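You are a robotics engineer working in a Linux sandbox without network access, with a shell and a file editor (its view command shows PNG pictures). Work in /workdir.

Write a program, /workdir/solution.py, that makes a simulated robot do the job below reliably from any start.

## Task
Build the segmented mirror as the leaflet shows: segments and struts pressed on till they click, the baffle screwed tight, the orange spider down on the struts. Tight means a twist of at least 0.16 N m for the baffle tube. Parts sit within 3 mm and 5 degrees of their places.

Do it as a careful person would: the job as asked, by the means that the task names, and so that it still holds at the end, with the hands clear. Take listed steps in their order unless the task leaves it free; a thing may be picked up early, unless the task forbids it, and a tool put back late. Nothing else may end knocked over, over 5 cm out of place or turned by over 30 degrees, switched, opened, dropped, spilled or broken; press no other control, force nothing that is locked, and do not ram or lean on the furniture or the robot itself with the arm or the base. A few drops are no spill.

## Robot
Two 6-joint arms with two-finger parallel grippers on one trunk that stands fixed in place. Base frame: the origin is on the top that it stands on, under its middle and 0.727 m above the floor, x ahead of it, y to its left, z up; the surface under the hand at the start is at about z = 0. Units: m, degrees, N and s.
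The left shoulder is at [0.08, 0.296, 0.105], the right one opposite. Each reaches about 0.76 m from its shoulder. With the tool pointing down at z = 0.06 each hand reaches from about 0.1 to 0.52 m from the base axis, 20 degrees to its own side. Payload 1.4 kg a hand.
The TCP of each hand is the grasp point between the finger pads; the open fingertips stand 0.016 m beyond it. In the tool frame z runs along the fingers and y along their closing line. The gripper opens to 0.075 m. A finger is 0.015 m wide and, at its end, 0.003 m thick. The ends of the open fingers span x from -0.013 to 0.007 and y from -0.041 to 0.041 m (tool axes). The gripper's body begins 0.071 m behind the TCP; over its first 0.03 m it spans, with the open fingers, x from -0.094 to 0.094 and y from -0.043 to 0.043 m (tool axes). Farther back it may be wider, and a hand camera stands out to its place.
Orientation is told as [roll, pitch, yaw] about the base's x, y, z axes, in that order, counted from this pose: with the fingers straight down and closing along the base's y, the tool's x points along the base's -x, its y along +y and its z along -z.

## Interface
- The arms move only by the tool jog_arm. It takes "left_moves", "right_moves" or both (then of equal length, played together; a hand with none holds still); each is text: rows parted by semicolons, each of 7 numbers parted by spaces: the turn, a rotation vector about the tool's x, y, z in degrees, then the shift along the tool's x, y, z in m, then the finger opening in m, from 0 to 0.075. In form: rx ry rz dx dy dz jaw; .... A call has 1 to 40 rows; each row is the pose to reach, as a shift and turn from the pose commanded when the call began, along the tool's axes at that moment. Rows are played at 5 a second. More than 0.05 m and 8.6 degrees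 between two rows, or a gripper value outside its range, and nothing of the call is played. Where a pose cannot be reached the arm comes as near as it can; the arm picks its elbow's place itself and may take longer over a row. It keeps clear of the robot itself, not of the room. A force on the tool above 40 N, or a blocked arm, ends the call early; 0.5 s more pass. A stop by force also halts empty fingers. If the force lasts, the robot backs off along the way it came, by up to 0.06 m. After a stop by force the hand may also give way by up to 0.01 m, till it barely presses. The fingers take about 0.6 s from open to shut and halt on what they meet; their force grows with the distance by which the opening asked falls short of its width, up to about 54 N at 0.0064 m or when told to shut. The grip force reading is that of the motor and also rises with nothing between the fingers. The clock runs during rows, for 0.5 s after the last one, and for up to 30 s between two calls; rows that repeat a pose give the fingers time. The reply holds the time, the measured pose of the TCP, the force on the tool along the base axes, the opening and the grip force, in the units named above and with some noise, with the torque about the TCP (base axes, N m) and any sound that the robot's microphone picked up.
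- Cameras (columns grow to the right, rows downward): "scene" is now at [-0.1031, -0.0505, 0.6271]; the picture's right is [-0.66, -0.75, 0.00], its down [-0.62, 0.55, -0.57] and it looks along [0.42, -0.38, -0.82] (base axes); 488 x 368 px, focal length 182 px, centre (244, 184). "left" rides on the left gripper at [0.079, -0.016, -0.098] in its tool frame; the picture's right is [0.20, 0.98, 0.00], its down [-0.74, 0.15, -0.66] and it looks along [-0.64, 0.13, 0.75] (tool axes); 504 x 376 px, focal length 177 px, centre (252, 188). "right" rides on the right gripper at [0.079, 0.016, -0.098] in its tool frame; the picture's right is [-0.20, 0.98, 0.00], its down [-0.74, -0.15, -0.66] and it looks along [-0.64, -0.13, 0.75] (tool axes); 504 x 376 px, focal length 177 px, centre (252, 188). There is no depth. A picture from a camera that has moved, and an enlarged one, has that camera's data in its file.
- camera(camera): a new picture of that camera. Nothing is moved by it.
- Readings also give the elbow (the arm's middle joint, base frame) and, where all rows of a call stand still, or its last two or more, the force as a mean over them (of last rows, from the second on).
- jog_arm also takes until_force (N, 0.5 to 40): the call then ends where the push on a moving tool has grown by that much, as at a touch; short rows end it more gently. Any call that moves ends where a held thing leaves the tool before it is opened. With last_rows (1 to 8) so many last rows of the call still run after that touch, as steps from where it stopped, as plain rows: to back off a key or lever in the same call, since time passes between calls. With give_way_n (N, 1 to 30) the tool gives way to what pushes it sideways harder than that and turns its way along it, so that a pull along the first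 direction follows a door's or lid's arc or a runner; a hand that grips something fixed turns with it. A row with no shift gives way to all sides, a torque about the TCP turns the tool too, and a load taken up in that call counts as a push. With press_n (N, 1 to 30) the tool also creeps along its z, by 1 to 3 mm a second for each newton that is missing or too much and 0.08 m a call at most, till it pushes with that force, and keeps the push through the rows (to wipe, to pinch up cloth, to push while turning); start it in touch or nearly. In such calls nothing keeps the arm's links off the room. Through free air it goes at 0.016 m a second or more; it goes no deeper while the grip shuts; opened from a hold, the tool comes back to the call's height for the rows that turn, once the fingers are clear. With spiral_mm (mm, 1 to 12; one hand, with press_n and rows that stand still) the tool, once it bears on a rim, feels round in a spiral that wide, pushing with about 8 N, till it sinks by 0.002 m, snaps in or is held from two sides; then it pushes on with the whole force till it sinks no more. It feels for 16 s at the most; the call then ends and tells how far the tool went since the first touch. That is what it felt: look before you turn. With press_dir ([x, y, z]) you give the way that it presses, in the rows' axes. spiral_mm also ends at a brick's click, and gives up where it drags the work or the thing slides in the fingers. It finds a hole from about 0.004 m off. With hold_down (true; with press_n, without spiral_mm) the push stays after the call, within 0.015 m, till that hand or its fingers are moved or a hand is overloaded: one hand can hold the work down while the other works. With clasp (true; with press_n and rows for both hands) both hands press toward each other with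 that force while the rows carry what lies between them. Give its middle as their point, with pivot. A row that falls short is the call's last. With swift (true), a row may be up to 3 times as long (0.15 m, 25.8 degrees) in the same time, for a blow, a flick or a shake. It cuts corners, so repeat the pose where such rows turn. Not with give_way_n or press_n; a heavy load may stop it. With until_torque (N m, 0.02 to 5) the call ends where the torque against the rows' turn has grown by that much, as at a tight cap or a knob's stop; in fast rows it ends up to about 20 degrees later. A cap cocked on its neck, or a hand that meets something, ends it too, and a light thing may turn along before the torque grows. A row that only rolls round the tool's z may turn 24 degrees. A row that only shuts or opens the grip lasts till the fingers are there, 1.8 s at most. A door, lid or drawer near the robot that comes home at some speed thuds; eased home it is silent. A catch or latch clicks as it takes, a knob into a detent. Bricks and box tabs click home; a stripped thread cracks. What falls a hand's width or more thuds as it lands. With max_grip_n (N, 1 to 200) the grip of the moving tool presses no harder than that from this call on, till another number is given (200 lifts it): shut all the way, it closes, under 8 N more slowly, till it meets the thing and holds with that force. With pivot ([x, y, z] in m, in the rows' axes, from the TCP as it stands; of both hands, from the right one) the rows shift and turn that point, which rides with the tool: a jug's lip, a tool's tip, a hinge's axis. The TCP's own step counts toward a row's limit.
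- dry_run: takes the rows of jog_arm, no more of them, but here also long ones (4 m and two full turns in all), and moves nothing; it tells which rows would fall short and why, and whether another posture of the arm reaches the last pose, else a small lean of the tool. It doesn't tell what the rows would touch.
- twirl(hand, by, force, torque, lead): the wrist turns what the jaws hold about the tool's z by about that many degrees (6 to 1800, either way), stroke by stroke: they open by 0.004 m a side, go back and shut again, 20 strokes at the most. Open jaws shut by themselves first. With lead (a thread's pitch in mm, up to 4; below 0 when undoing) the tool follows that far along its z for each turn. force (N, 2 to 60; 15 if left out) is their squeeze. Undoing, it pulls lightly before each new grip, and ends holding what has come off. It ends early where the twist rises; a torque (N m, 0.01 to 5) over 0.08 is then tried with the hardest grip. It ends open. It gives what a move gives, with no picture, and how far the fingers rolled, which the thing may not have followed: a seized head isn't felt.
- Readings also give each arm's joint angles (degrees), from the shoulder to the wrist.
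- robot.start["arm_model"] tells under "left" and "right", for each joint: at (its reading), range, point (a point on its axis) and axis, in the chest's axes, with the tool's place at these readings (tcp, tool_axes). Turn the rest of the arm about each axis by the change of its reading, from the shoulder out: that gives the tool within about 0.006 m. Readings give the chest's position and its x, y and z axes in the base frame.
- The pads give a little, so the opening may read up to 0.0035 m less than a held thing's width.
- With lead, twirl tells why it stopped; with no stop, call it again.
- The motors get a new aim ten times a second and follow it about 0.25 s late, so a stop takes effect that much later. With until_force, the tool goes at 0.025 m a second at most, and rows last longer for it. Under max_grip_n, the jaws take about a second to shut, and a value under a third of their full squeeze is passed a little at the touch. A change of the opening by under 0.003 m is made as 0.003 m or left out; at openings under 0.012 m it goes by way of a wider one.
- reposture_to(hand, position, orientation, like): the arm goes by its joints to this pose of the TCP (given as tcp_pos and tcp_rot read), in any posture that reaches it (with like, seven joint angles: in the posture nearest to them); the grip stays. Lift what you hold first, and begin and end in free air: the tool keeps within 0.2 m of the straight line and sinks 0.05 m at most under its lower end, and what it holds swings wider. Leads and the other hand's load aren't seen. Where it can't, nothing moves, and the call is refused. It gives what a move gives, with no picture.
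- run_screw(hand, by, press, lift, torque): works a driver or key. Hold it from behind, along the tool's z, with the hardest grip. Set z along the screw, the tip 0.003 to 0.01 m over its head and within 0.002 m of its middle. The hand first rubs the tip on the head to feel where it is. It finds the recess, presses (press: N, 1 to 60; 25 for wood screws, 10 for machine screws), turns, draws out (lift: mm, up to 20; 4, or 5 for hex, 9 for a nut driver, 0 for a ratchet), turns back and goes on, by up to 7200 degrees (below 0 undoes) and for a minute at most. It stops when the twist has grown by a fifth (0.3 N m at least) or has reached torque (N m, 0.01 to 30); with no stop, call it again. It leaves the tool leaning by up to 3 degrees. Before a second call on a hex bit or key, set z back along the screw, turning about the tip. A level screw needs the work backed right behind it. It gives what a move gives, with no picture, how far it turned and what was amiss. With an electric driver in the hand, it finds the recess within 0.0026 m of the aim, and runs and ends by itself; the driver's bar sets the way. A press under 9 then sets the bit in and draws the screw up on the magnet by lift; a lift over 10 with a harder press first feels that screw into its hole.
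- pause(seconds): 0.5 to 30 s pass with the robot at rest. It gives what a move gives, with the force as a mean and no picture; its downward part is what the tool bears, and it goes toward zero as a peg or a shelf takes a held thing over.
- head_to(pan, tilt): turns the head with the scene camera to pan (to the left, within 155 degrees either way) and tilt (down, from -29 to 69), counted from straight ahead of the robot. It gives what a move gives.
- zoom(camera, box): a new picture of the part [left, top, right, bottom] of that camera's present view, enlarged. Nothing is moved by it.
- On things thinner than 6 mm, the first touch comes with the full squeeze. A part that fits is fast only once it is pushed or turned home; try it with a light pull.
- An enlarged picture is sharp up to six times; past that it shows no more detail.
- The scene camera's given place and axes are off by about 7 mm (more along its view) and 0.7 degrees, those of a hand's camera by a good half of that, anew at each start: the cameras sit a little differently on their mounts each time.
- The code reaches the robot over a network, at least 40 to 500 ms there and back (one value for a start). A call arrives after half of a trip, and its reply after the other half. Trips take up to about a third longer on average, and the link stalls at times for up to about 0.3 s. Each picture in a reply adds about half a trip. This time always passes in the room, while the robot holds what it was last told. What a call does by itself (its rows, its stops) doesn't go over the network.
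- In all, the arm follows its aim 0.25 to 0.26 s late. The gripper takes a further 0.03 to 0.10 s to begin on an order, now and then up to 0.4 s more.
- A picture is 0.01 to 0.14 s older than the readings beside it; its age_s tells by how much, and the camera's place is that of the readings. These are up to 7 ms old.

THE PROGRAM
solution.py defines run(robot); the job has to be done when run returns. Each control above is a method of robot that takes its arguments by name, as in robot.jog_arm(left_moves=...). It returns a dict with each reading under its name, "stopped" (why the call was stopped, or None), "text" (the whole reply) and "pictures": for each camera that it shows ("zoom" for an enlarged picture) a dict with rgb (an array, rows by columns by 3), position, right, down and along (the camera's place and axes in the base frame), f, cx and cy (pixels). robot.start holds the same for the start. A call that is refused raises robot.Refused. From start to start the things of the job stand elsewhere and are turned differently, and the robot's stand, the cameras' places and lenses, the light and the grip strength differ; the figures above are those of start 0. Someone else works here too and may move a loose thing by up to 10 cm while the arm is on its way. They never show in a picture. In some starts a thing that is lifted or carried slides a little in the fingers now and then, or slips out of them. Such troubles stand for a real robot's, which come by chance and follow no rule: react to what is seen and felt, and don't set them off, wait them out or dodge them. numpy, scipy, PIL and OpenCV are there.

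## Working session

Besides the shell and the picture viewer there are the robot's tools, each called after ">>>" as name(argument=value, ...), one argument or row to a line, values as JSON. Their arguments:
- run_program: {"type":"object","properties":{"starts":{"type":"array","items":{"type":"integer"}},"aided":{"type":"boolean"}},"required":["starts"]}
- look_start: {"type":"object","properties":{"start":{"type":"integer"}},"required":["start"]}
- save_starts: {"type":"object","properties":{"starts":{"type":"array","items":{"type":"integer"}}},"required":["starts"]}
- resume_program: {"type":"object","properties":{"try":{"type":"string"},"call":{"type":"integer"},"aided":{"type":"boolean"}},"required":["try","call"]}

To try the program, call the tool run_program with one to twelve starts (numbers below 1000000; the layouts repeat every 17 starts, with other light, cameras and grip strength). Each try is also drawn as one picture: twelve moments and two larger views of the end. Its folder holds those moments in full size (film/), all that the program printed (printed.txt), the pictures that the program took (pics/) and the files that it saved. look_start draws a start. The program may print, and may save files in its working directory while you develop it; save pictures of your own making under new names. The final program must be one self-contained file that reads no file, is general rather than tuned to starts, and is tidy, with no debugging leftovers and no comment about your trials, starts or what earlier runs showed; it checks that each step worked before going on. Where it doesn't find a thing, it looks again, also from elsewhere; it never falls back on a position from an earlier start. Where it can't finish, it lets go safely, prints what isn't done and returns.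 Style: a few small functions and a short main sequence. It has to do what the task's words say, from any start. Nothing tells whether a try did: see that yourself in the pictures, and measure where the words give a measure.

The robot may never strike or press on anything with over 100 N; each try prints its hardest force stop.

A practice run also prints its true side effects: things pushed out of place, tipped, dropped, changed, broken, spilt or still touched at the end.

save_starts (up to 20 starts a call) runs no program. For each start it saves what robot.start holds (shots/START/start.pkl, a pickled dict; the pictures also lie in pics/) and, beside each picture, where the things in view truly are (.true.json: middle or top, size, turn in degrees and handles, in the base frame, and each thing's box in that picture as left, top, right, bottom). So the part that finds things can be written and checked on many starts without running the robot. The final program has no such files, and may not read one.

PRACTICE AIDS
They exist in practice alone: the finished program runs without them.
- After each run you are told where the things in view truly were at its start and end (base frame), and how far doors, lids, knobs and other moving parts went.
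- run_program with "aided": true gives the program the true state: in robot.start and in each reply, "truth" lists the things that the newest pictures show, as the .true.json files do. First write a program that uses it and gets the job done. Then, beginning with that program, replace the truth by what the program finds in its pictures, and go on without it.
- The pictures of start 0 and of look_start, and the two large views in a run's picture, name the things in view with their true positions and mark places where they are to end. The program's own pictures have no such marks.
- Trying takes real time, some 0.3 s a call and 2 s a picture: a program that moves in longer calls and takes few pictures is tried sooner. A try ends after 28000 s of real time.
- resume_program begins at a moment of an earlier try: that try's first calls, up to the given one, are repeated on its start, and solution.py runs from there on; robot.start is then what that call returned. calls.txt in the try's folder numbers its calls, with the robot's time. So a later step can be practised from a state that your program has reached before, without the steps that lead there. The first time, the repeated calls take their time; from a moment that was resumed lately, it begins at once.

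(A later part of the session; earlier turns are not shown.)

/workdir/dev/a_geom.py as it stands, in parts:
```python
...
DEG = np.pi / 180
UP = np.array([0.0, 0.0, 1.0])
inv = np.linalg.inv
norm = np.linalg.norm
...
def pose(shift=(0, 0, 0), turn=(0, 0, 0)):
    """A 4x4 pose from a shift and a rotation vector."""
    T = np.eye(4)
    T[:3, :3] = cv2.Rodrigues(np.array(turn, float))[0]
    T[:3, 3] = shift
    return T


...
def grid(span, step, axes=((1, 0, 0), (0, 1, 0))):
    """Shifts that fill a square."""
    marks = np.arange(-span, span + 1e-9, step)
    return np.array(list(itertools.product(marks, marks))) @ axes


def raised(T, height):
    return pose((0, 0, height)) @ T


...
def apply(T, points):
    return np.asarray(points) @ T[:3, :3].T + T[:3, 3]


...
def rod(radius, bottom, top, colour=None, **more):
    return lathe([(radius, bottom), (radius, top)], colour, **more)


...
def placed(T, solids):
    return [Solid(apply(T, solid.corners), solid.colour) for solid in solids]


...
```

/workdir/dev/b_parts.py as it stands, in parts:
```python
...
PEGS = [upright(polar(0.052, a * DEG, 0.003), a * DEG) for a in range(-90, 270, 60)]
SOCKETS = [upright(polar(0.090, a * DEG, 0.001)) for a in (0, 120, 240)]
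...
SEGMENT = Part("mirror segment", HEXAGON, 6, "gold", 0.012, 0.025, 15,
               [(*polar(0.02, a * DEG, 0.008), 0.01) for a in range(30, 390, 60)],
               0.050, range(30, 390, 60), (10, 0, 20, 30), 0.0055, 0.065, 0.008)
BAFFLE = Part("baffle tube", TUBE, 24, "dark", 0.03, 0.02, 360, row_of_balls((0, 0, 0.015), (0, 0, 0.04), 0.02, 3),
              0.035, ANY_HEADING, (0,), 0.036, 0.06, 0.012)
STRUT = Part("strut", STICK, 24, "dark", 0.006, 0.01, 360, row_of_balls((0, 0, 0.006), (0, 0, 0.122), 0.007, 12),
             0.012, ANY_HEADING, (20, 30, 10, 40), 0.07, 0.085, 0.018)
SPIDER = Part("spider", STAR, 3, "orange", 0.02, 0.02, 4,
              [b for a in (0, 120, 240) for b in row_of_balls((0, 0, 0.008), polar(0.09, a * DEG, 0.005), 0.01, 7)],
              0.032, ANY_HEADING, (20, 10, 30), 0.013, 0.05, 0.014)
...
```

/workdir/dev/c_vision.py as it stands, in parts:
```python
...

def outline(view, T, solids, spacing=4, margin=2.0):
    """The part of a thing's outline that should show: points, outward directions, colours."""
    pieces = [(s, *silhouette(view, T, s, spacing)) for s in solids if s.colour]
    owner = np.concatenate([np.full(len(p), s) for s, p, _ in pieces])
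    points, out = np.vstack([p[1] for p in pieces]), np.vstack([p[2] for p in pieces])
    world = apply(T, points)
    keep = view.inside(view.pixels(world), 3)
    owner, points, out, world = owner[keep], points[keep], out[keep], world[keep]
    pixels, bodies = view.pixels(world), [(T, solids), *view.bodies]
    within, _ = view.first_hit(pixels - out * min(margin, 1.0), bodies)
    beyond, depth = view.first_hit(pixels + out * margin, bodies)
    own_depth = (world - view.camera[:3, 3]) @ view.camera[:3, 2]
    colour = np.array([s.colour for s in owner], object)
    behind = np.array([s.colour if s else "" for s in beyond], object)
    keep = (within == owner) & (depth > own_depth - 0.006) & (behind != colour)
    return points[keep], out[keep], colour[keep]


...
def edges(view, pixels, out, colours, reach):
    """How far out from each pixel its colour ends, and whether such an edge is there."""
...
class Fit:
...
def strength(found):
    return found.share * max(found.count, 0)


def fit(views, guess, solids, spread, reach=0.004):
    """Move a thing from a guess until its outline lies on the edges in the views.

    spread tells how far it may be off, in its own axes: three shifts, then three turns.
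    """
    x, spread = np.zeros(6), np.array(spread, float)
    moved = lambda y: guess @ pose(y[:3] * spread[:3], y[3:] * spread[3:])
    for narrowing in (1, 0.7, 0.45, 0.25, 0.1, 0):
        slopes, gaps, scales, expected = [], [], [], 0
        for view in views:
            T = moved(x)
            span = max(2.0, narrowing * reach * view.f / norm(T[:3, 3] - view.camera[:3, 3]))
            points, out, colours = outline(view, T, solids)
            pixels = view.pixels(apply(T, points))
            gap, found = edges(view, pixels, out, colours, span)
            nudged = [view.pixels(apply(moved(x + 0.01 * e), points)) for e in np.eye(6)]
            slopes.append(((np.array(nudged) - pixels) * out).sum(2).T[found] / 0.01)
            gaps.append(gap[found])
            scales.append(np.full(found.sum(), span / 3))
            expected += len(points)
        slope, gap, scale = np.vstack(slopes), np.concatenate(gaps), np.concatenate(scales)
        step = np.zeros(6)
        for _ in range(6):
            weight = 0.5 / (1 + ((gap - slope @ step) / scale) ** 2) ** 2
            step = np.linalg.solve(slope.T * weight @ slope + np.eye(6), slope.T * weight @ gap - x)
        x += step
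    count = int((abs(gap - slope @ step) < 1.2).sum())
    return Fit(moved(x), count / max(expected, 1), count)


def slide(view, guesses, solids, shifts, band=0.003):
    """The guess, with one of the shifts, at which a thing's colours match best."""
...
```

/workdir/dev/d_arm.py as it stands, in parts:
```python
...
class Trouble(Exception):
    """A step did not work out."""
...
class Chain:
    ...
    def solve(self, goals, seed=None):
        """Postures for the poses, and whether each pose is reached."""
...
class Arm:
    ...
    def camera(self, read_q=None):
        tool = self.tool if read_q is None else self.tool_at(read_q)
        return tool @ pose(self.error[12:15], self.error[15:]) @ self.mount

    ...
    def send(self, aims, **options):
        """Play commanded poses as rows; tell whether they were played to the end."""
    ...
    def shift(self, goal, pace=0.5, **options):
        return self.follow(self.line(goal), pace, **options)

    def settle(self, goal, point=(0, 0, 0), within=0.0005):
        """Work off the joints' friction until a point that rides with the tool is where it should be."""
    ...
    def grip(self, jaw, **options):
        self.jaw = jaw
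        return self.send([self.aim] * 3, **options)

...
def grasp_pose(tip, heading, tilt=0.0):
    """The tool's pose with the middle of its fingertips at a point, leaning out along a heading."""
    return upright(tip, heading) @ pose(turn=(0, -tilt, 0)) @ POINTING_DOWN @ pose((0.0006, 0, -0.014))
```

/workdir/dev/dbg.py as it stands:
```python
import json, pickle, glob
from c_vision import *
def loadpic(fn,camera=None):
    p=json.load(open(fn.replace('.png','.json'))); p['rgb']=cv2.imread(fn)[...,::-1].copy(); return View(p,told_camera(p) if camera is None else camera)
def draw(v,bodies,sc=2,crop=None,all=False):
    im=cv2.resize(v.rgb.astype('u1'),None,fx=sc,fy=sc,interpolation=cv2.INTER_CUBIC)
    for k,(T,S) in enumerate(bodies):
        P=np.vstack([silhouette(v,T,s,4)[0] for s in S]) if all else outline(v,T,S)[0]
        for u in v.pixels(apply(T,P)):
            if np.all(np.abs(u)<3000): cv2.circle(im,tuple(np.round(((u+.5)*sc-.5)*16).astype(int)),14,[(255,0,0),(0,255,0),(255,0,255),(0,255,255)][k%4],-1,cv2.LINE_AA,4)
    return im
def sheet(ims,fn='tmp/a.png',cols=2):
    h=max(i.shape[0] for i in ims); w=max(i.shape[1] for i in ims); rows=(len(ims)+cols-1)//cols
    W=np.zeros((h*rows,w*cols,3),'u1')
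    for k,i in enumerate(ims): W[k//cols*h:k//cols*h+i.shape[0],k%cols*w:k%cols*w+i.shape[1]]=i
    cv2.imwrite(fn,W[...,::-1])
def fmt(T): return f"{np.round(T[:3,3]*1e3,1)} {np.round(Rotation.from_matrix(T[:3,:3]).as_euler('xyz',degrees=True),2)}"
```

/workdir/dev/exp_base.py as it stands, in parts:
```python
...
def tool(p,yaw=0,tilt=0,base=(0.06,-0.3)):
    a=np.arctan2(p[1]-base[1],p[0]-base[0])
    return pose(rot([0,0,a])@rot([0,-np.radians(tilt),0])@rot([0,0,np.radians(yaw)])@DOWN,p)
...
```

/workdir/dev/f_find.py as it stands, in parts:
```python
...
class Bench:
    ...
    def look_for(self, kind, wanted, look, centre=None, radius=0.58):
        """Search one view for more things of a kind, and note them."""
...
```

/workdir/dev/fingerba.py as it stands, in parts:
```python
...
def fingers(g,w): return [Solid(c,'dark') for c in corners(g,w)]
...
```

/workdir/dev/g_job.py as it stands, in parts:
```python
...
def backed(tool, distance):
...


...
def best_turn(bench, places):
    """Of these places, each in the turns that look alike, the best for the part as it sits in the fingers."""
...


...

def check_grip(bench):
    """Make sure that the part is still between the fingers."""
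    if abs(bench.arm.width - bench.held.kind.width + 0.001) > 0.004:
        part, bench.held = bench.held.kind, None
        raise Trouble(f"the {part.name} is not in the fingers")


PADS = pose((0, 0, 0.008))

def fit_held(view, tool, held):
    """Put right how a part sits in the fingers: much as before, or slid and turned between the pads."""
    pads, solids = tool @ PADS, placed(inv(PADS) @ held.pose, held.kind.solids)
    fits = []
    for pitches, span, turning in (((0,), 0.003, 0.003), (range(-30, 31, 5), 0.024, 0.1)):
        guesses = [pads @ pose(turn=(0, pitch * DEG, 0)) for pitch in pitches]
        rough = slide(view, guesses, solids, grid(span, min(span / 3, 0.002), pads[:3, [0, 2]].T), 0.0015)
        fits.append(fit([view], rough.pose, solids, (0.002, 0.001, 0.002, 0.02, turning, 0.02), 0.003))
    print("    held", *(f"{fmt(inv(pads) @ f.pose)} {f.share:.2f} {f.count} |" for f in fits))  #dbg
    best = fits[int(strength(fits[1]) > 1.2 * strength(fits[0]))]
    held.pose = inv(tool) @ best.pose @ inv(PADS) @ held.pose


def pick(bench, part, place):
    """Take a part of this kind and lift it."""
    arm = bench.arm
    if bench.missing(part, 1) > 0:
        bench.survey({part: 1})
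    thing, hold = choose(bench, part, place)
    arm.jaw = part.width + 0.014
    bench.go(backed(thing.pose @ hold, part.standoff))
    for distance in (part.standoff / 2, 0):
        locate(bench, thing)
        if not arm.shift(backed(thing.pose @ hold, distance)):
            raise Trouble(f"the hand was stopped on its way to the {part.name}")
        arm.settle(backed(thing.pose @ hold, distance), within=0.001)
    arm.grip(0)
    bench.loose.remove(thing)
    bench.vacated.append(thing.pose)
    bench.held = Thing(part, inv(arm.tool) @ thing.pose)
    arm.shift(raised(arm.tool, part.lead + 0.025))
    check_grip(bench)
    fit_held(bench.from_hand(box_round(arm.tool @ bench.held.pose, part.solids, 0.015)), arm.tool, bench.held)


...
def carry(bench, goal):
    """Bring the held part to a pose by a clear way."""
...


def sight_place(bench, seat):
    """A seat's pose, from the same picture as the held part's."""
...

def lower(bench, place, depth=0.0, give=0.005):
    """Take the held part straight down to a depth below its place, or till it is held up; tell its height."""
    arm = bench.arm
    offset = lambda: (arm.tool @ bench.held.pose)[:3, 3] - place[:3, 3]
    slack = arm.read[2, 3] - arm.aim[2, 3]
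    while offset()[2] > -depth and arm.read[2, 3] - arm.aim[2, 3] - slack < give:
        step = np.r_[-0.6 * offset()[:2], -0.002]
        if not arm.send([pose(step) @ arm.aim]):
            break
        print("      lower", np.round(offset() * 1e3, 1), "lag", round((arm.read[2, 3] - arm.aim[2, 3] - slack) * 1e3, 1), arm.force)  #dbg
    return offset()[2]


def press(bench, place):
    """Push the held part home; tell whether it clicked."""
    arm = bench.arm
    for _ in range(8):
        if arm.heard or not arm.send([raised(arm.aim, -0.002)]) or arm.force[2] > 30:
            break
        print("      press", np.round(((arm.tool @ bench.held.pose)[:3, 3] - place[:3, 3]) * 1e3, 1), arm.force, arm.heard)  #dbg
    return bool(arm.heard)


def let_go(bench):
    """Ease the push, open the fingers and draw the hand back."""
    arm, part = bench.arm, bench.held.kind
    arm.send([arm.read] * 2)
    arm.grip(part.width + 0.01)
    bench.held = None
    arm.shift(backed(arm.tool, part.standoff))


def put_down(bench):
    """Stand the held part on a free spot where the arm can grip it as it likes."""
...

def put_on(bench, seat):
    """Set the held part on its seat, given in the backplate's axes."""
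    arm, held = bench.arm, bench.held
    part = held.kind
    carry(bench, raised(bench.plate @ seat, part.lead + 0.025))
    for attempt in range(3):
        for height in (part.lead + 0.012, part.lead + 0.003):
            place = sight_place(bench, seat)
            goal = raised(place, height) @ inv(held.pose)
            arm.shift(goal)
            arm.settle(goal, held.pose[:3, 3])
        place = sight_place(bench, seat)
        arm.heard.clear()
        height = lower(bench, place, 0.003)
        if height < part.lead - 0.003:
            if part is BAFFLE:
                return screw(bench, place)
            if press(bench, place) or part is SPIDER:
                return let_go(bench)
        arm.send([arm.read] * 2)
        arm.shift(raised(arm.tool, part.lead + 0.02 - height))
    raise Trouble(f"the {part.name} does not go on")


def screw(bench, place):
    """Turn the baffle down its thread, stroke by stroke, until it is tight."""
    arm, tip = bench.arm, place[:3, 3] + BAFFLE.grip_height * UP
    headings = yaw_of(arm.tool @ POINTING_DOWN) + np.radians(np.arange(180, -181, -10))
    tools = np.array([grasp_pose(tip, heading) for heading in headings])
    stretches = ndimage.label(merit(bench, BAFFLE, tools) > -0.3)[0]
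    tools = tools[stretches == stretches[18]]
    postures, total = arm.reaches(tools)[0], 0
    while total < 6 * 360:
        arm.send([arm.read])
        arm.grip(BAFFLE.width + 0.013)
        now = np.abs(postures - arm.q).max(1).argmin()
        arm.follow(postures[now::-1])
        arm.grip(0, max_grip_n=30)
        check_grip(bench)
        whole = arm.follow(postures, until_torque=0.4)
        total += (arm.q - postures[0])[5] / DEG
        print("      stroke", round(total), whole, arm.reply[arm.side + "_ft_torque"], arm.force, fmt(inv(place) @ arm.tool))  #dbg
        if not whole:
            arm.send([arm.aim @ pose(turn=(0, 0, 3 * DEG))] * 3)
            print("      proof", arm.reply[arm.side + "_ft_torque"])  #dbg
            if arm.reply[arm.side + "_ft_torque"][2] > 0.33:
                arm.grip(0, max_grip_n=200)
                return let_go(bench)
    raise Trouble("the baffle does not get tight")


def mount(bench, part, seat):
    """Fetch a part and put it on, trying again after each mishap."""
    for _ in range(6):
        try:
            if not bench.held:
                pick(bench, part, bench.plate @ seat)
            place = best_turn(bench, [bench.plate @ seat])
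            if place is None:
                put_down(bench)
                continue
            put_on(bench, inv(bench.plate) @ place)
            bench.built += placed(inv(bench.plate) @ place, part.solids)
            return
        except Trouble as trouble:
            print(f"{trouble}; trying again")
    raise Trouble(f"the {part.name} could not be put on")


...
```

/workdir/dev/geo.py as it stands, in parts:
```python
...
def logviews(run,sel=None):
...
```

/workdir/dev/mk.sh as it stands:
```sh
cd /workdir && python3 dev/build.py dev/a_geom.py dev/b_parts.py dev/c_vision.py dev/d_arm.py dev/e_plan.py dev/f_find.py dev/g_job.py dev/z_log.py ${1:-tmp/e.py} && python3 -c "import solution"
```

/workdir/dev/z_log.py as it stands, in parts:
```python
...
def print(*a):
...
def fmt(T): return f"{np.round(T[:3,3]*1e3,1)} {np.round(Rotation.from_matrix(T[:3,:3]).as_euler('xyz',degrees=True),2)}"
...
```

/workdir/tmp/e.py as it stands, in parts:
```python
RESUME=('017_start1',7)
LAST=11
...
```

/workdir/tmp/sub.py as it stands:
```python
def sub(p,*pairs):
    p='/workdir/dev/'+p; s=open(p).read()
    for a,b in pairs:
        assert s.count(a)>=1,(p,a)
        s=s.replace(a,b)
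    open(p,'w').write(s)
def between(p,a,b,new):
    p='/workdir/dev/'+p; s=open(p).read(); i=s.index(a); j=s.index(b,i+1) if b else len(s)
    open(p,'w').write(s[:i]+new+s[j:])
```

View /workdir/tmp/a.png

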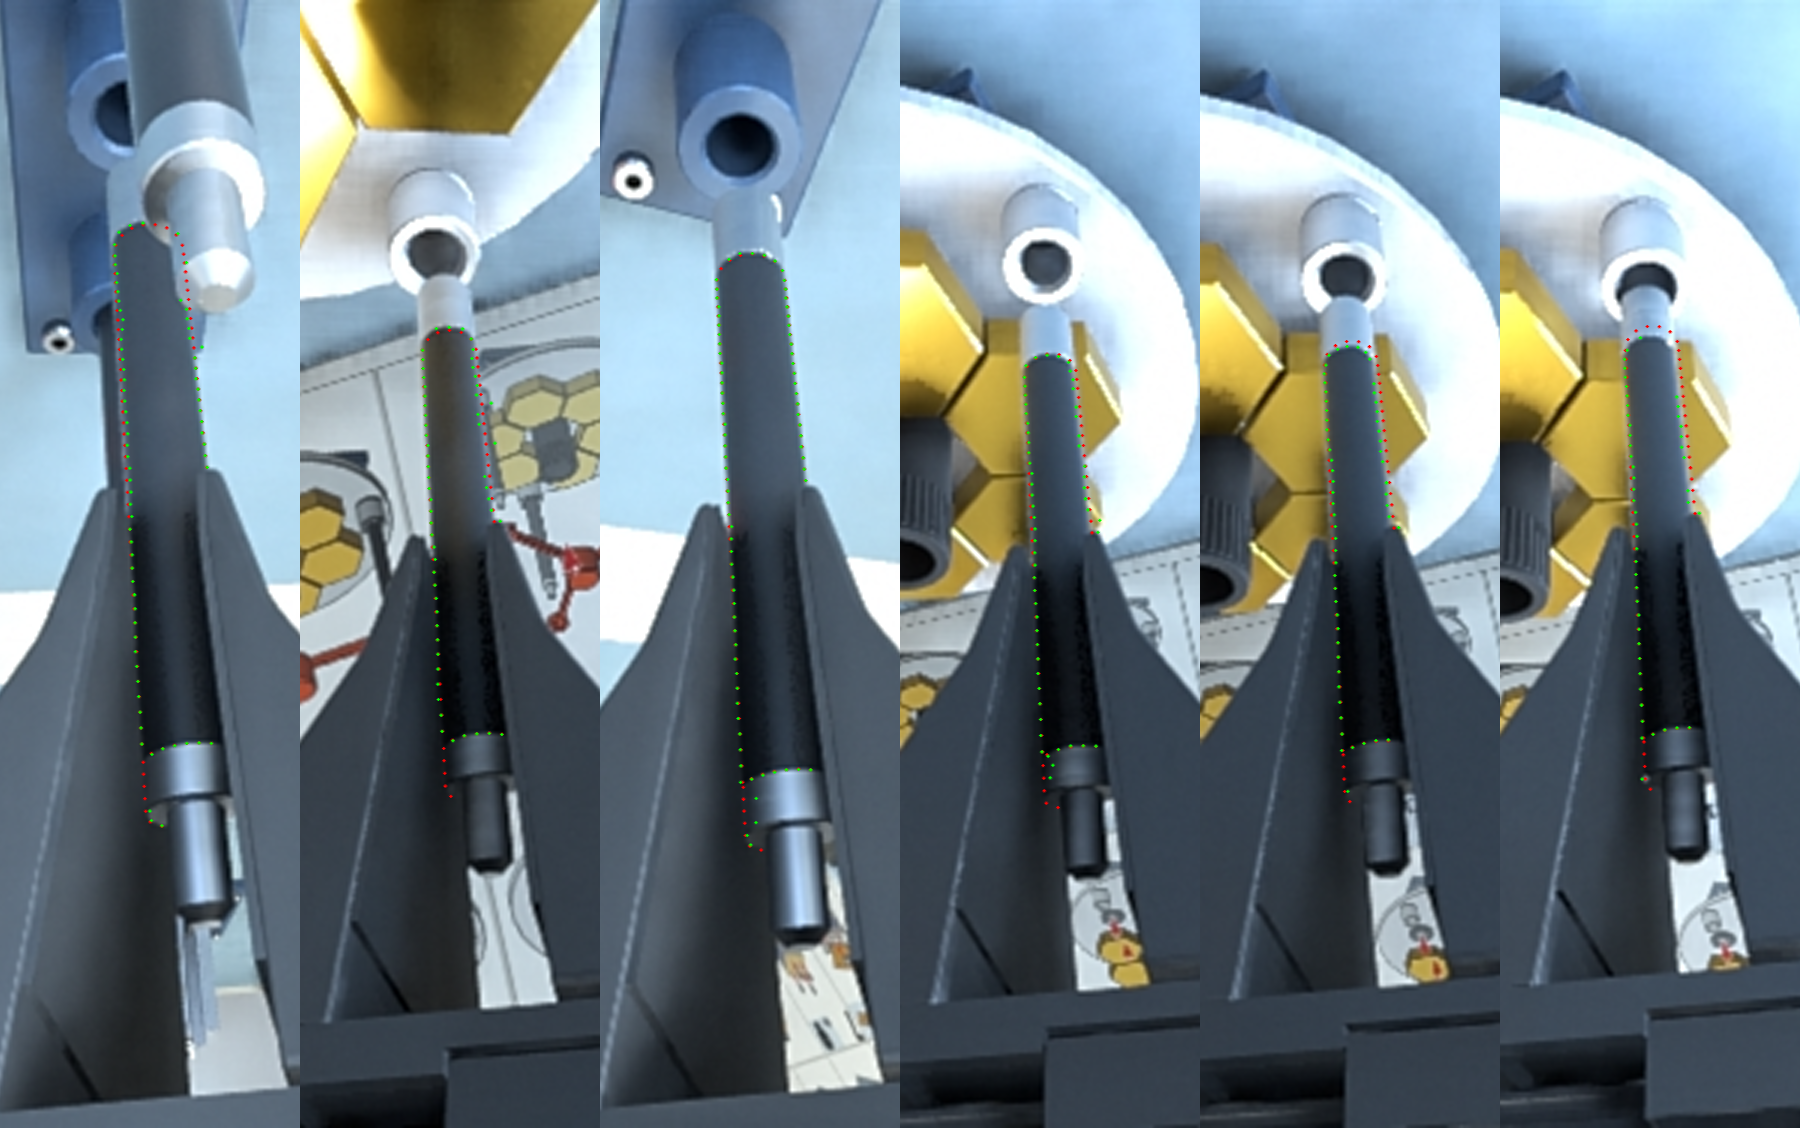

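```bash
cd /workdir; cat > tmp/t.py <<'E'
import sys; sys.path.insert(0,'/workdir/dev')
from geo import *
import c_vision, g_job; from g_job import *
np.set_printoptions(suppress=True,linewidth=200,precision=1)
def fit2(views, guess, solids, spread, reach=0.004, soft=3, power=2, W=0.5, rounds=(1, 0.7, 0.45, 0.25, 0.1, 0)):
    x, spread = np.zeros(6), np.array(spread, float)
    moved = lambda y: guess @ pose(y[:3] * spread[:3], y[3:] * spread[3:])
    for narrowing in rounds:
        slopes, gaps, scales, expected = [], [], [], 0
        for view in views:
            T = moved(x)
            span = max(2.0, narrowing * reach * view.f / norm(T[:3, 3] - view.camera[:3, 3]))
            points, out, colours = outline(view, T, solids,3)
            pixels = view.pixels(apply(T, points))
            gap, found = edges(view, pixels, out, colours, span)
            nudged = [view.pixels(apply(moved(x + 0.01 * e), points)) for e in np.eye(6)]
            slopes.append(((np.array(nudged) - pixels) * out).sum(2).T[found] / 0.01)
            gaps.append(gap[found]); scales.append(np.full(found.sum(), span / soft)); expected += len(points)
        slope, gap, scale = np.vstack(slopes), np.concatenate(gaps), np.concatenate(scales)
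        step = np.zeros(6)
        for _ in range(6):
            weight = W / (1 + ((gap - slope @ step) / scale) ** 2) ** power
            step = np.linalg.solve(slope.T * weight @ slope + np.eye(6), slope.T * weight @ gap - x)
        x += step
    count = int((abs(gap - slope @ step) < 1.2).sum())
    return Fit(moved(x), count / max(expected, 1), count)
G=[('018_start1',[2,3,4,5]),('018_start1',[8,9,10,11]),('018_start1',[17,18,19,20]),('017_start1',[11,13,15,17])]
VV={r:logviews(r) for r in ('018_start1','017_start1')}
S=[rod(0.0058, 0, 0.018), rod(0.0058, 0.018, 0.108, "dark"), rod(0.0058, 0.108, 0.1145), rod(0.0033, 0.1145, 0.128, sides=12)]
H=inv(grasp_pose((0,0,0.072),0,20*DEG))
for kw in (dict(),dict(power=1,W=2),dict(power=1,soft=2,W=2),dict(power=2,soft=1.5,W=2),dict(power=1,soft=2,W=4,reach=.006)):
  print(kw); rng=np.random.default_rng(0)
  for run,idx in G:
    R=[]
    for i in idx:
        v=VV[run][i]; r=[]
        for k in range(5):
            h=pose(rng.normal(size=3)*(1.5e-3,.5e-3,1.5e-3))@H; pads=v.tool@PADS
            f=fit2([v],pads,placed(inv(PADS)@h,S),(0.002, 0.001, 0.002, 0.02, 0.003, 0.02),**kw)
            r.append(np.r_[(inv(H)@inv(v.tool)@f.pose@inv(PADS)@h)[:3,3]*1e3,f.share*10])
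        R.append(r)
    R=np.array(R); print('  ',*[np.median(r,0) for r in R],'sd within',R.std(1).mean(0)[:3])
E
python3 tmp/t.py
```

```text
{}
   [1.  1.1 0.4 7.6] [ 0.5  0.6 -0.4  7.4] [ 0.8  0.9 -0.5  7.1] [ 1.3  0.8 -1.2  7.4] sd within [1.  0.2 0.9]
   [ 2.2  0.6 -0.7  9.9] [ 1.2  1.3 -0.6  7.9] [ 2.4  0.9 -1.   8.6] [ 2.5  0.8 -0.6  8.2] sd within [0.7 0.2 1.1]
   [ 0.6  0.6 -0.8  9.8] [ 0.9  0.6 -1.1  9.9] [1.1 0.6 0.7 9.5] [ 0.3  0.7 -0.8  9.9] sd within [0.8 0.1 1.1]
   [-2.   0.6 -1.3  9.9] [-1.6  0.5 -2.   9.1] [-2.1  0.5 -1.1  8.8] [ 0.9 -0.1  1.1  8.9] sd within [0.8 0.2 1.3]
{'power': 1, 'W': 2}
   [ 3.2  0.3 -3.5  6.6] [ 2.8 -0.1 -3.3  8.6] [ 3.4  0.1 -4.1  9.2] [ 4.2 -0.1 -5.   9.5] sd within [0.6 0.1 0.8]
   [ 2.2  0.7 -0.6  9.8] [ 4.3  0.5 -3.   9.4] [ 4.5  0.4 -3.6  9.1] [ 4.3  0.3 -3.2  9.2] sd within [0.5 0.1 0.6]
   [ 1.3  0.5 -1.9  9.8] [ 1.7  0.5 -2.5  9.9] [ 1.3  0.6 -1.9  9.7] [ 1.5  0.6 -2.   9.9] sd within [0.4 0.1 0.5]
   [-2.3  0.6 -1.   9.9] [-0.1  0.1 -4.   9.9] [-0.2  0.  -3.8  9.9] [ 0.3 -0.  -4.5  9.9] sd within [0.4 0.1 0.5]
{'power': 1, 'soft': 2, 'W': 2}
   [-0.  -0.8  1.1  3.9] [ 3.7 -0.4 -4.4  9.9] [ 4.5 -0.2 -5.4  9.7] [ 5.  -0.2 -5.9  9.9] sd within [0.5 0.2 0.7]
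   [ 2.   0.7 -0.5  9.9] [ 4.8  0.5 -3.7  9.4] [ 5.2  0.3 -4.4  9.2] [ 4.8  0.2 -3.8  9.1] sd within [0.4 0.1 0.5]
   [ 1.4  0.5 -2.   9.8] [ 1.8  0.5 -2.6  9.9] [ 1.4  0.6 -2.   9.9] [ 1.6  0.6 -2.3  9.9] sd within [0.4 0.  0.5]
   [-2.3  0.6 -1.   9.9] [ 0.2  0.  -4.4  9.9] [ 0.2 -0.1 -4.4  9.9] [ 0.6 -0.1 -4.9  9.9] sd within [0.3 0.  0.4]
{'power': 2, 'soft': 1.5, 'W': 2}
   [ 3.6  0.3 -4.3  6.9] [ 3.4 -0.3 -4.1  9.7] [ 4.  -0.1 -4.7  9.6] [ 4.8 -0.2 -5.6  9.9] sd within [0.8 0.2 1.1]
   [ 2.   0.7 -0.5  9.8] [ 4.7  0.4 -3.6  9.4] [ 5.   0.3 -4.1  9.2] [ 4.7  0.3 -3.7  9.2] sd within [0.4 0.1 0.6]
   [ 1.4  0.5 -2.   9.9] [ 1.7  0.5 -2.5  9.9] [ 1.4  0.6 -2.   9.7] [ 1.6  0.6 -2.2  9.9] sd within [0.4 0.  0.5]
   [-2.3  0.6 -1.   9.9] [ 0.1  0.1 -4.2  9.9] [-0.  -0.  -4.   9.8] [ 0.5 -0.1 -4.8  9.9] sd within [0.3 0.1 0.5]
{'power': 1, 'soft': 2, 'W': 4, 'reach': 0.006}
   [-9.7 -1.1 13.3  3.3] [ 5.1 -0.6 -6.2  9.9] [ 6.5 -0.5 -7.9  9.6] [ 6.9 -0.4 -8.4  9.8] sd within [0.4 0.  0.5]
   [ 2.   0.7 -0.5  9.9] [ 6.2  0.2 -5.4  9.4] [ 5.3  0.3 -4.5  8.8] [ 6.3 -0.  -5.6  9.3] sd within [1.  0.3 1.3]
   [ 1.6  0.5 -2.3  9.9] [ 2.2  0.4 -3.  10. ] [ 2.   0.5 -2.8  9.7] [ 2.   0.5 -3.   9.9] sd within [0.2 0.  0.3]
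   [-2.4  0.6 -0.9 10. ] [ 0.4  0.  -4.7  8.7] [-11.6   2.7  10.9   5.5] [-4.4  1.1  1.7  5. ] sd within [3.5 0.8 4.5]
```

```bash
cd /workdir; sed -i 's/rod(0.0058, 0.108, 0.1145), /rod(0.0058, 0.108, 0.1145,"white"), /' tmp/t.py; python3 tmp/t.py
```

```text
{}
   [ 1.4  1.  -1.9  7.5] [ 1.2  0.4 -1.7  7.7] [ 1.6  0.7 -1.9  7.3] [ 1.9  0.7 -2.1  7.1] sd within [1.2 0.3 0.9]
   [1.5 0.7 0.3 9.2] [1.6 1.2 0.2 7.5] [1.7 1.  0.2 8.1] [1.7 0.9 0.2 8. ] sd within [0.5 0.1 0.2]
   [ 0.5  0.6 -0.6  9.1] [ 0.5  0.6 -0.7  9.3] [ 0.3  0.6 -0.5  9.2] [ 0.2  0.7 -0.3  9.1] sd within [0.6 0.1 0.3]
   [-1.5  0.5  0.3  8.4] [-0.1  0.1 -0.2  8. ] [-0.4  0.1 -0.2  8. ] [ 0.5 -0.1 -0.4  8.4] sd within [1.1 0.2 0.4]
{'power': 1, 'W': 2}
   [ 3.5  0.5 -2.8  7.5] [ 2.  -0.  -2.2  8.5] [ 2.1  0.4 -2.3  7.8] [ 2.3  0.3 -2.4  7.7] sd within [0.2 0.1 0.7]
   [1.4 0.7 0.3 9.3] [2.1 0.9 0.1 8.5] [1.7 1.  0.2 8.2] [1.9 0.9 0.1 8.2] sd within [0.2 0.  0.1]
   [ 0.4  0.6 -0.6  9. ] [ 0.6  0.6 -0.7  9.5] [ 0.5  0.6 -0.6  9.3] [ 0.3  0.7 -0.4  9.2] sd within [0.1 0.  0.1]
   [-3.7  0.8  1.   9.2] [-3.6  0.7  1.   8. ] [-3.7  0.6  1.   7.6] [ 0.9 -0.1 -0.5  8.1] sd within [1.1 0.2 0.9]
{'power': 1, 'soft': 2, 'W': 2}
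   [ 2.2  0.5 -2.4  7.5] [ 2.1 -0.1 -2.3  8.5] [ 2.3  0.1 -2.4  8.4] [ 2.5  0.2 -2.5  8.1] sd within [0.4 0.1 0.8]
   [1.5 0.7 0.3 9.4] [ 2.2  0.7 -0.   8.8] [1.9 0.9 0.1 8.5] [ 2.2  0.8 -0.   8. ] sd within [0.2 0.  0.1]
   [ 0.4  0.7 -0.6  9.1] [ 0.5  0.6 -0.7  9.5] [ 0.5  0.7 -0.6  9.3] [ 0.3  0.7 -0.4  9.2] sd within [0.1 0.  0. ]
   [-3.6  0.8  0.8  9.2] [-3.6  0.6  0.9  8.2] [-3.6  0.5  0.9  8. ] [-1.3  0.1  0.8  8.3] sd within [0.5 0.1 0.7]
{'power': 2, 'soft': 1.5, 'W': 2}
   [ 2.3  0.7 -2.4  7.5] [ 2.  -0.1 -2.2  8.6] [ 2.2  0.3 -2.3  7.6] [ 2.4  0.3 -2.4  8. ] sd within [0.3 0.1 0.7]
   [1.4 0.7 0.3 9.4] [ 2.3  0.9 -0.   8.5] [1.8 1.  0.2 8.3] [1.9 0.9 0.1 8.3] sd within [0.2 0.  0.1]
   [ 0.4  0.7 -0.6  9.1] [ 0.5  0.6 -0.7  9.4] [ 0.5  0.7 -0.6  9.3] [ 0.3  0.7 -0.4  9.1] sd within [0.1 0.  0.1]
   [-3.6  0.8  0.9  9.2] [-3.6  0.7  1.   7.9] [-3.7  0.6  1.   7.6] [ 0.8 -0.1  0.8  8.3] sd within [0.6 0.1 0.7]
{'power': 1, 'soft': 2, 'W': 4, 'reach': 0.006}
   [ 4.2  0.3 -3.1  7.6] [ 2.2 -0.1 -2.4  8.5] [ 2.4  0.1 -2.5  8.5] [ 2.6  0.2 -2.6  8.4] sd within [0.9 0.1 1. ]
   [1.4 0.7 0.3 9.3] [ 2.2  0.7 -0.1  8.7] [ 2.1  0.8 -0.   8.7] [ 2.3  0.8 -0.1  8.2] sd within [0.2 0.  0.1]
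   [ 0.4  0.7 -0.7  9. ] [ 0.5  0.6 -0.8  9.4] [ 0.5  0.7 -0.7  9.3] [ 0.3  0.7 -0.5  9.1] sd within [0. 0. 0.]
   [-3.6  0.8  0.7  9.3] [-3.6  0.6  0.9  8.2] [-3.6  0.5  0.8  7.8] [-3.3  0.5  0.6  8.3] sd within [0.1 0.  0. ]
```

```bash
cd /workdir; cat > tmp/p.py <<'E'
from sub import *
sub('c_vision.py',("span / 3))","span / 2))"),("weight = 0.5 / (1 + ((gap - slope @ step) / scale) ** 2) ** 2","weight = 1.5 / (1 + ((gap - slope @ step) / scale) ** 2)"),
 ("def outline(view, T, solids, spacing=4,","def outline(view, T, solids, spacing=3,"))
between('g_job.py','def check_grip','PADS =','''def gripping(bench):
    return abs(bench.arm.width + 0.001 - bench.held.kind.width) < 0.004


def check_grip(bench):
    if not gripping(bench):
        raise Trouble(f"the {bench.held.kind.name} is not in the fingers")


''')
between('g_job.py','def fit_held(','def pick(','''def fit_held(view, tool, held):
    """Put right how a part sits in the fingers: much as before, or slid and turned between the pads."""
    pads, solids = tool @ PADS, placed(inv(PADS) @ held.pose, held.kind.solids)
    pitched = [pads @ pose(turn=(0, pitch * DEG, 0)) for pitch in range(-30, 31, 5)]
    rough = slide(view, pitched, solids, grid(0.024, 0.002, pads[:3, [0, 2]].T), 0.0015)
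    still = fit([view], pads, solids, (0.002, 0.001, 0.002, 0.02, 0.002, 0.02))
    slid = fit([view], rough.pose, solids, (0.003, 0.001, 0.003, 0.02, 0.1, 0.02))
    print("    held", *(f"{fmt(inv(pads) @ f.pose)} {f.share:.2f} {f.count} |" for f in (still, slid)), "SLID" * (strength(slid) > 1.2 * strength(still)))  #dbg
    best = slid if strength(slid) > 1.2 * strength(still) else still
    held.pose = inv(tool) @ best.pose @ inv(PADS) @ held.pose


''')
between('g_job.py','def put_on(','def screw(','''def feel_for_seat(bench, place):
    """Feel round with a part that bears on the rim of its seat; tell where that leaves the seat."""
    arm = bench.arm
    arm.send([arm.read])
    arm.send([arm.aim] * 3, press_n=8, spiral_mm=4, press_dir=[float(c) for c in -arm.aim[2, :3]])
    print("      spiral", fmt(inv(place) @ arm.tool @ bench.held.pose))  #dbg
    return pose(((arm.tool @ bench.held.pose)[:3, 3] - place[:3, 3]) * (1, 1, 0)) @ place


def put_on(bench, seat):
    """Set the held part on its seat, given in the backplate's axes, and make it fast."""
    arm, held, part = bench.arm, bench.held, bench.held.kind
    carry(bench, raised(bench.plate @ seat, part.lead + 0.025))
    for height in (part.lead + 0.012, part.lead + 0.004):
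        goal = raised(sight_place(bench, seat), height) @ inv(held.pose)
        arm.shift(goal)
        arm.settle(goal, held.pose[:3, 3], 0.0007)
    place = sight_place(bench, seat)
    place = pose(OFFSET) @ place  #dbg
    arm.heard.clear()
    if lower(bench, place) > part.lead / 2:
        place = feel_for_seat(bench, place)
        if lower(bench, place) > part.lead / 2:
            raise Trouble(f"the {part.name} does not find its seat")
    if part is BAFFLE:
        screw(bench, place)
    elif part is not SPIDER:
        press(bench, place)
    let_go(bench)


''')
sub('g_job.py',("def lower(bench, place, depth=0.0, give=0.005):","def lower(bench, place, depth=0.004, give=0.005):"),
 ("                return let_go(bench)\n    raise Trouble(\"the baffle","                return\n    raise Trouble(\"the baffle"))
between('g_job.py','def press(','def let_go(','''def press(bench, place):
    """Push the held part down till it clicks."""
    arm = bench.arm
    for _ in range(12):
        if any("snap" in sound or "click" in sound for sound in arm.heard):
            return
        if arm.force[2] > 31 or not arm.send([raised(arm.aim, -0.002)]):
            break
        print("      press", np.round(((arm.tool @ bench.held.pose)[:3, 3] - place[:3, 3]) * 1e3, 1), arm.force, arm.heard)  #dbg
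    raise Trouble(f"the {bench.held.kind.name} did not click")


''')
between('g_job.py','def mount(',None,'''def recover(bench):
    """After a mishap, come clear, and look for a part that has left the fingers."""
    arm, held = bench.arm, bench.held
    arm.send([arm.read])
    if held and gripping(bench):
        arm.shift(raised(arm.tool, max(0, 0.06 + held.kind.lead - (arm.tool @ held.pose)[2, 3]) % 0.08))
    elif held:
        lost, bench.held = arm.tool @ held.pose, None
        print("      LOST at", fmt(lost), [t for t in bench.robot.camera(camera="scene").get("truth", []) if held.kind.name in t["name"]])  #dbg
        arm.shift(backed(arm.tool, 0.03))
        arm.grip(held.kind.width + 0.014)
        bench.look_for(held.kind, 1, bench.from_hand, lost[:2, 3], 0.15)


def mount(bench, part, seat):
    """Fetch a part and put it on, trying again after each mishap."""
    for _ in range(6):
        try:
            if not bench.held:
                pick(bench, part, bench.plate @ seat)
            place = best_turn(bench, [bench.plate @ seat])
            if place is None:
                put_down(bench)
                continue
            put_on(bench, inv(bench.plate) @ place)
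            bench.built += placed(inv(bench.plate) @ place, part.solids)
            return
        except Trouble as trouble:
            print(f"{trouble}; trying again")
            recover(bench)
    raise Trouble(f"the {part.name} could not be put on")


STEPS = ([(SEGMENT, peg) for peg in PEGS] + [(BAFFLE, pose(UP * 0.002))] + [(STRUT, socket) for socket in SOCKETS]
         + [(SPIDER, pose(UP * 0.1155))])
OFFSET = (0, 0, 0)  #dbg
''')
E
cd tmp; python3 p.py; cd ..; sed -i "s/^RESUME=.*/RESUME=None/" tmp/e.py; sh dev/mk.sh
```

```text
(no output)
```

>>> run_program(
  starts=[0,2,3,5,6,13],
  aided=true,
)

```text
start 0: the program ran to its end; ended at 531 s after 440 calls; force stops 0; side effects: none; picture: runs/019_start0/film.png
truly, at the start (base frame, m): secondary mirror spider middle [0.473, -0.652, 0.014], turned 180.0 degrees; mirror segment middle [-0.014, -0.18, 0.008], turned 178.0 degrees; mirror segment middle [0.122, -0.182, 0.008], turned 161.0 degrees; mirror segment middle [0.349, -0.119, 0.008], turned 1.0 degrees; mirror segment middle [0.269, -0.387, 0.008], turned 45.0 degrees; mirror segment middle [0.22, -0.319, 0.008], turned -142.0 degrees; mirror segment middle [0.159, -0.047, 0.008], turned 178.0 degrees; baffle tube middle [0.682, -0.499, 0.028], turned -168.0 degrees; carbon strut middle [0.583, -0.47, 0.069], turned -45.0 degrees; leaflet middle [0.633, -0.156, 0.133], turned -51.0 degrees
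truly, at the end (base frame, m): secondary mirror spider middle [0.473, -0.652, 0.014], turned 180.0 degrees; mirror segment middle [0.36, -0.268, 0.04], turned 135.0 degrees; mirror segment middle [0.373, -0.218, 0.04], turned 135.0 degrees; mirror segment middle [0.378, -0.139, 0.024], turned 2.0 degrees; mirror segment middle [0.46, -0.241, 0.04], turned 135.0 degrees; mirror segment middle [0.424, -0.204, 0.04], turned -105.0 degrees; mirror segment middle [0.447, -0.291, 0.04], turned 75.0 degrees; leaflet middle [0.633, -0.156, 0.133], turned -51.0 degrees

start 2: the program ran to its end; ended at 662 s after 509 calls; force stops 0; side effects: none; picture: runs/019_start2/film.png
truly, at the start (base frame, m): secondary mirror spider middle [0.492, -0.609, 0.014], turned -174.0 degrees; mirror segment middle [0.169, 0.064, 0.008], turned -65.0 degrees; mirror segment middle [0.32, -0.135, 0.008], turned 53.0 degrees; mirror segment middle [0.319, -0.392, 0.008], turned 100.0 degrees; mirror segment middle [0.264, -0.047, 0.008], turned -121.0 degrees; mirror segment middle [0.163, -0.184, 0.008], turned 53.0 degrees; mirror segment middle [0.071, -0.12, 0.008], turned 94.0 degrees; baffle tube middle [0.382, -0.45, 0.028], turned 160.0 degrees; carbon strut middle [0.513, -0.4, 0.069], turned -45.0 degrees; carbon strut middle [0.548, -0.435, 0.069], turned -45.0 degrees; carbon strut middle [0.583, -0.47, 0.069], turned -45.0 degrees
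truly, at the end (base frame, m): secondary mirror spider middle [0.416, -0.277, 0.159], turned -165.0 degrees; mirror segment middle [0.447, -0.291, 0.04], turned -165.0 degrees; mirror segment middle [0.397, -0.305, 0.04], turned -45.0 degrees; mirror segment middle [0.36, -0.268, 0.04], turned -165.0 degrees; mirror segment middle [0.424, -0.204, 0.04], turned -165.0 degrees; mirror segment middle [0.373, -0.218, 0.04], turned 15.0 degrees; mirror segment middle [0.46, -0.241, 0.04], turned 75.0 degrees; baffle tube middle [0.41, -0.255, 0.056], turned -157.0 degrees; carbon strut middle [0.323, -0.231, 0.094], turned -16.0 degrees; carbon strut middle [0.474, -0.191, 0.094], turned 0.0 degrees; carbon strut middle [0.433, -0.341, 0.094], turned -30.0 degrees; leaflet middle [0.62, -0.119, 0.133], turned -45.0 degrees; coil shield middle [-0.113, 0.156, 0.01], turned -45.0 degrees

start 3: the program ran to its end; ended at 314 s after 202 calls; force stops 0; side effects: none; picture: runs/019_start3/film.png
truly, at the start (base frame, m): secondary mirror spider middle [0.191, -0.715, 0.014], turned -8.0 degrees; mirror segment middle [0.167, -0.164, 0.008], turned 172.0 degrees; mirror segment middle [0.295, -0.195, 0.008], turned 156.0 degrees; mirror segment middle [0.159, -0.063, 0.008], turned -59.0 degrees; mirror segment middle [0.253, -0.041, 0.008], turned -63.0 degrees; mirror segment middle [0.064, -0.11, 0.008], turned -33.0 degrees; mirror segment middle [0.223, 0.055, 0.008], turned -10.0 degrees; baffle tube middle [0.35, -0.524, 0.028], turned 15.0 degrees; carbon strut middle [0.23, -0.495, 0.069], turned -90.0 degrees; carbon strut middle [0.23, -0.545, 0.069], turned -90.0 degrees; carbon strut middle [0.23, -0.595, 0.069], turned -90.0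 degrees; leaflet middle [0.5, -0.387, 0.133], turned -88.0 degrees; coil shield middle [0.18, 0.34, 0.01], turned -90.0 degrees
truly, at the end (base frame, m): secondary mirror spider middle [0.191, -0.715, 0.014], turned -8.0 degrees; mirror segment middle [0.305, -0.346, 0.04], turned 150.0 degrees; mirror segment middle [0.295, -0.195, 0.008], turned 156.0 degrees; mirror segment middle [0.26, -0.268, 0.04], turned -150.0 degrees; mirror segment middle [0.305, -0.294, 0.04], turned -149.0 degrees; mirror segment middle [0.064, -0.11, 0.008], turned -33.0 degrees; mirror segment middle [0.26, -0.372, 0.04], turned -90.0 degrees; baffle tube middle [0.35, -0.524, 0.028], turned 15.0 degrees; coil shield middle [0.18, 0.34, 0.01], turned -90.0 degrees; valve core middle [0.19, 0.43, 0.046], turned -90.0 degrees; leaflet middle [0.5, -0.387, 0.133], turned -88.0 degrees

start 5: the program ran to its end; ended at 292 s after 223 calls; force stops 0; side effects: none; picture: runs/019_start5/film.png
truly, at the start (base frame, m): secondary mirror spider middle [0.596, 0.358, 0.014], turned 98.0 degrees; mirror segment middle [0.103, 0.162, 0.008], turned -139.0 degrees; mirror segment middle [0.425, 0.162, 0.008], turned -42.0 degrees; mirror segment middle [0.298, -0.048, 0.008], turned 104.0 degrees; mirror segment middle [0.23, 0.198, 0.008], turned 28.0 degrees; mirror segment middle [0.34, 0.103, 0.008], turned -43.0 degrees; mirror segment middle [0.258, 0.045, 0.008], turned 154.0 degrees; baffle tube middle [0.392, 0.516, 0.028], turned -89.0 degrees; carbon strut middle [0.47, 0.442, 0.069], turned 45.0 degrees; carbon strut middle [0.506, 0.477, 0.069], turned 45.0 degrees; carbon strut middle [0.541, 0.513, 0.069], turned 45.0 degrees; leaflet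 middle [0.224, 0.578, 0.133], turned 48.0 degrees
truly, at the end (base frame, m): secondary mirror spider middle [0.596, 0.358, 0.014], turned 98.0 degrees; mirror segment middle [0.103, 0.162, 0.008], turned -139.0 degrees; mirror segment middle [0.275, 0.353, 0.04], turned -15.0 degrees; mirror segment middle [0.312, 0.39, 0.04], turned 165.0 degrees; mirror segment middle [0.339, 0.289, 0.04], turned 45.0 degrees; mirror segment middle [0.288, 0.303, 0.04], turned -75.0 degrees; mirror segment middle [0.362, 0.376, 0.04], turned -135.0 degrees; baffle tube middle [0.392, 0.516, 0.028], turned -89.0 degrees; carbon strut middle [0.47, 0.442, 0.069], turned 45.0 degrees; carbon strut middle [0.506, 0.477, 0.069], turned 45.0 degrees; carbon strut middle [0.541, 0.513, 0.069], turned 45.0 degrees; leaflet middle [0.224, 0.578, 0.133], turned 48.0 degrees

start 6: the program ran to its end; ended at 332 s after 231 calls; force stops 0; side effects: none; picture: runs/019_start6/film.png
truly, at the start (base frame, m): secondary mirror spider middle [0.633, -0.553, 0.014], turned 41.0 degrees; mirror segment middle [0.255, -0.384, 0.008], turned -90.0 degrees; mirror segment middle [0.081, -0.098, 0.008], turned 27.0 degrees; mirror segment middle [0.291, -0.112, 0.008], turned 118.0 degrees; mirror segment middle [0.184, -0.033, 0.008], turned 49.0 degrees; mirror segment middle [0.234, -0.246, 0.008], turned 8.0 degrees; mirror segment middle [0.261, 0.066, 0.008], turned -41.0 degrees; baffle tube middle [0.396, -0.368, 0.028], turned -77.0 degrees; carbon strut middle [0.477, -0.364, 0.069], turned -45.0 degrees; carbon strut middle [0.513, -0.4, 0.069], turned -45.0 degrees; carbon strut middle [0.548, -0.435, 0.069], turned -45.0 degrees; leaflet middle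 [0.527, -0.07, 0.133], turned -45.0 degrees
truly, at the end (base frame, m): secondary mirror spider middle [0.633, -0.553, 0.014], turned 41.0 degrees; mirror segment middle [0.388, -0.169, 0.04], turned -105.0 degrees; mirror segment middle [0.338, -0.182, 0.04], turned 14.0 degrees; mirror segment middle [0.291, -0.112, 0.008], turned 118.0 degrees; mirror segment middle [0.412, -0.256, 0.04], turned 15.0 degrees; mirror segment middle [0.234, -0.246, 0.008], turned 8.0 degrees; mirror segment middle [0.425, -0.206, 0.04], turned -45.0 degrees; baffle tube middle [0.396, -0.368, 0.028], turned -77.0 degrees; carbon strut middle [0.477, -0.364, 0.069], turned -45.0 degrees; carbon strut middle [0.513, -0.4, 0.069], turned -45.0 degrees; carbon strut middle [0.548, -0.435, 0.069], turned -45.0 degrees; leaflet middle [0.527, -0.07, 0.133], turned -45.0 degrees

start 13: the program ran to its end; ended at 89 s after 58 calls; force stops 0; side effects: none; picture: runs/019_start13/film.png
truly, at the start (base frame, m): secondary mirror spider middle [0.125, 0.107, 0.014], turned -146.0 degrees; mirror segment middle [0.664, -0.446, 0.008], turned 132.0 degrees; mirror segment middle [0.404, -0.147, 0.008], turned 112.0 degrees; mirror segment middle [0.445, -0.331, 0.008], turned -172.0 degrees; mirror segment middle [0.505, -0.454, 0.008], turned 151.0 degrees; mirror segment middle [0.572, -0.285, 0.008], turned 106.0 degrees; mirror segment middle [0.34, -0.446, 0.008], turned 128.0 degrees; baffle tube middle [0.244, -0.133, 0.028], turned 146.0 degrees; carbon strut middle [0.194, -0.166, 0.069], turned 135.0 degrees; carbon strut middle [0.159, -0.131, 0.069], turned 135.0 degrees; carbon strut middle [0.124, -0.095, 0.069], turned 135.0 degrees;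 leaflet middle [0.229, -0.562, 0.133], turned 134.0 degrees
truly, at the end (base frame, m): secondary mirror spider middle [0.125, 0.107, 0.014], turned -146.0 degrees; mirror segment middle [0.664, -0.446, 0.008], turned 132.0 degrees; mirror segment middle [0.404, -0.147, 0.008], turned 112.0 degrees; mirror segment middle [0.445, -0.331, 0.008], turned -172.0 degrees; mirror segment middle [0.505, -0.454, 0.008], turned 151.0 degrees; mirror segment middle [0.572, -0.285, 0.008], turned 106.0 degrees; mirror segment middle [0.34, -0.446, 0.008], turned 128.0 degrees; baffle tube middle [0.244, -0.133, 0.028], turned 146.0 degrees; carbon strut middle [0.194, -0.166, 0.069], turned 135.0 degrees; carbon strut middle [0.159, -0.131, 0.069], turned 135.0 degrees; carbon strut middle [0.124, -0.095, 0.069], turned 135.0 degrees; leaflet middle [0.229, -0.562, 0.133], turned 134.0 degrees; computer board middle [-0.051, 0.164, 0.02], turned 130.0 degrees; battery board middle [-0.131, 0.244, 0.022], turned 139.0 degrees
```

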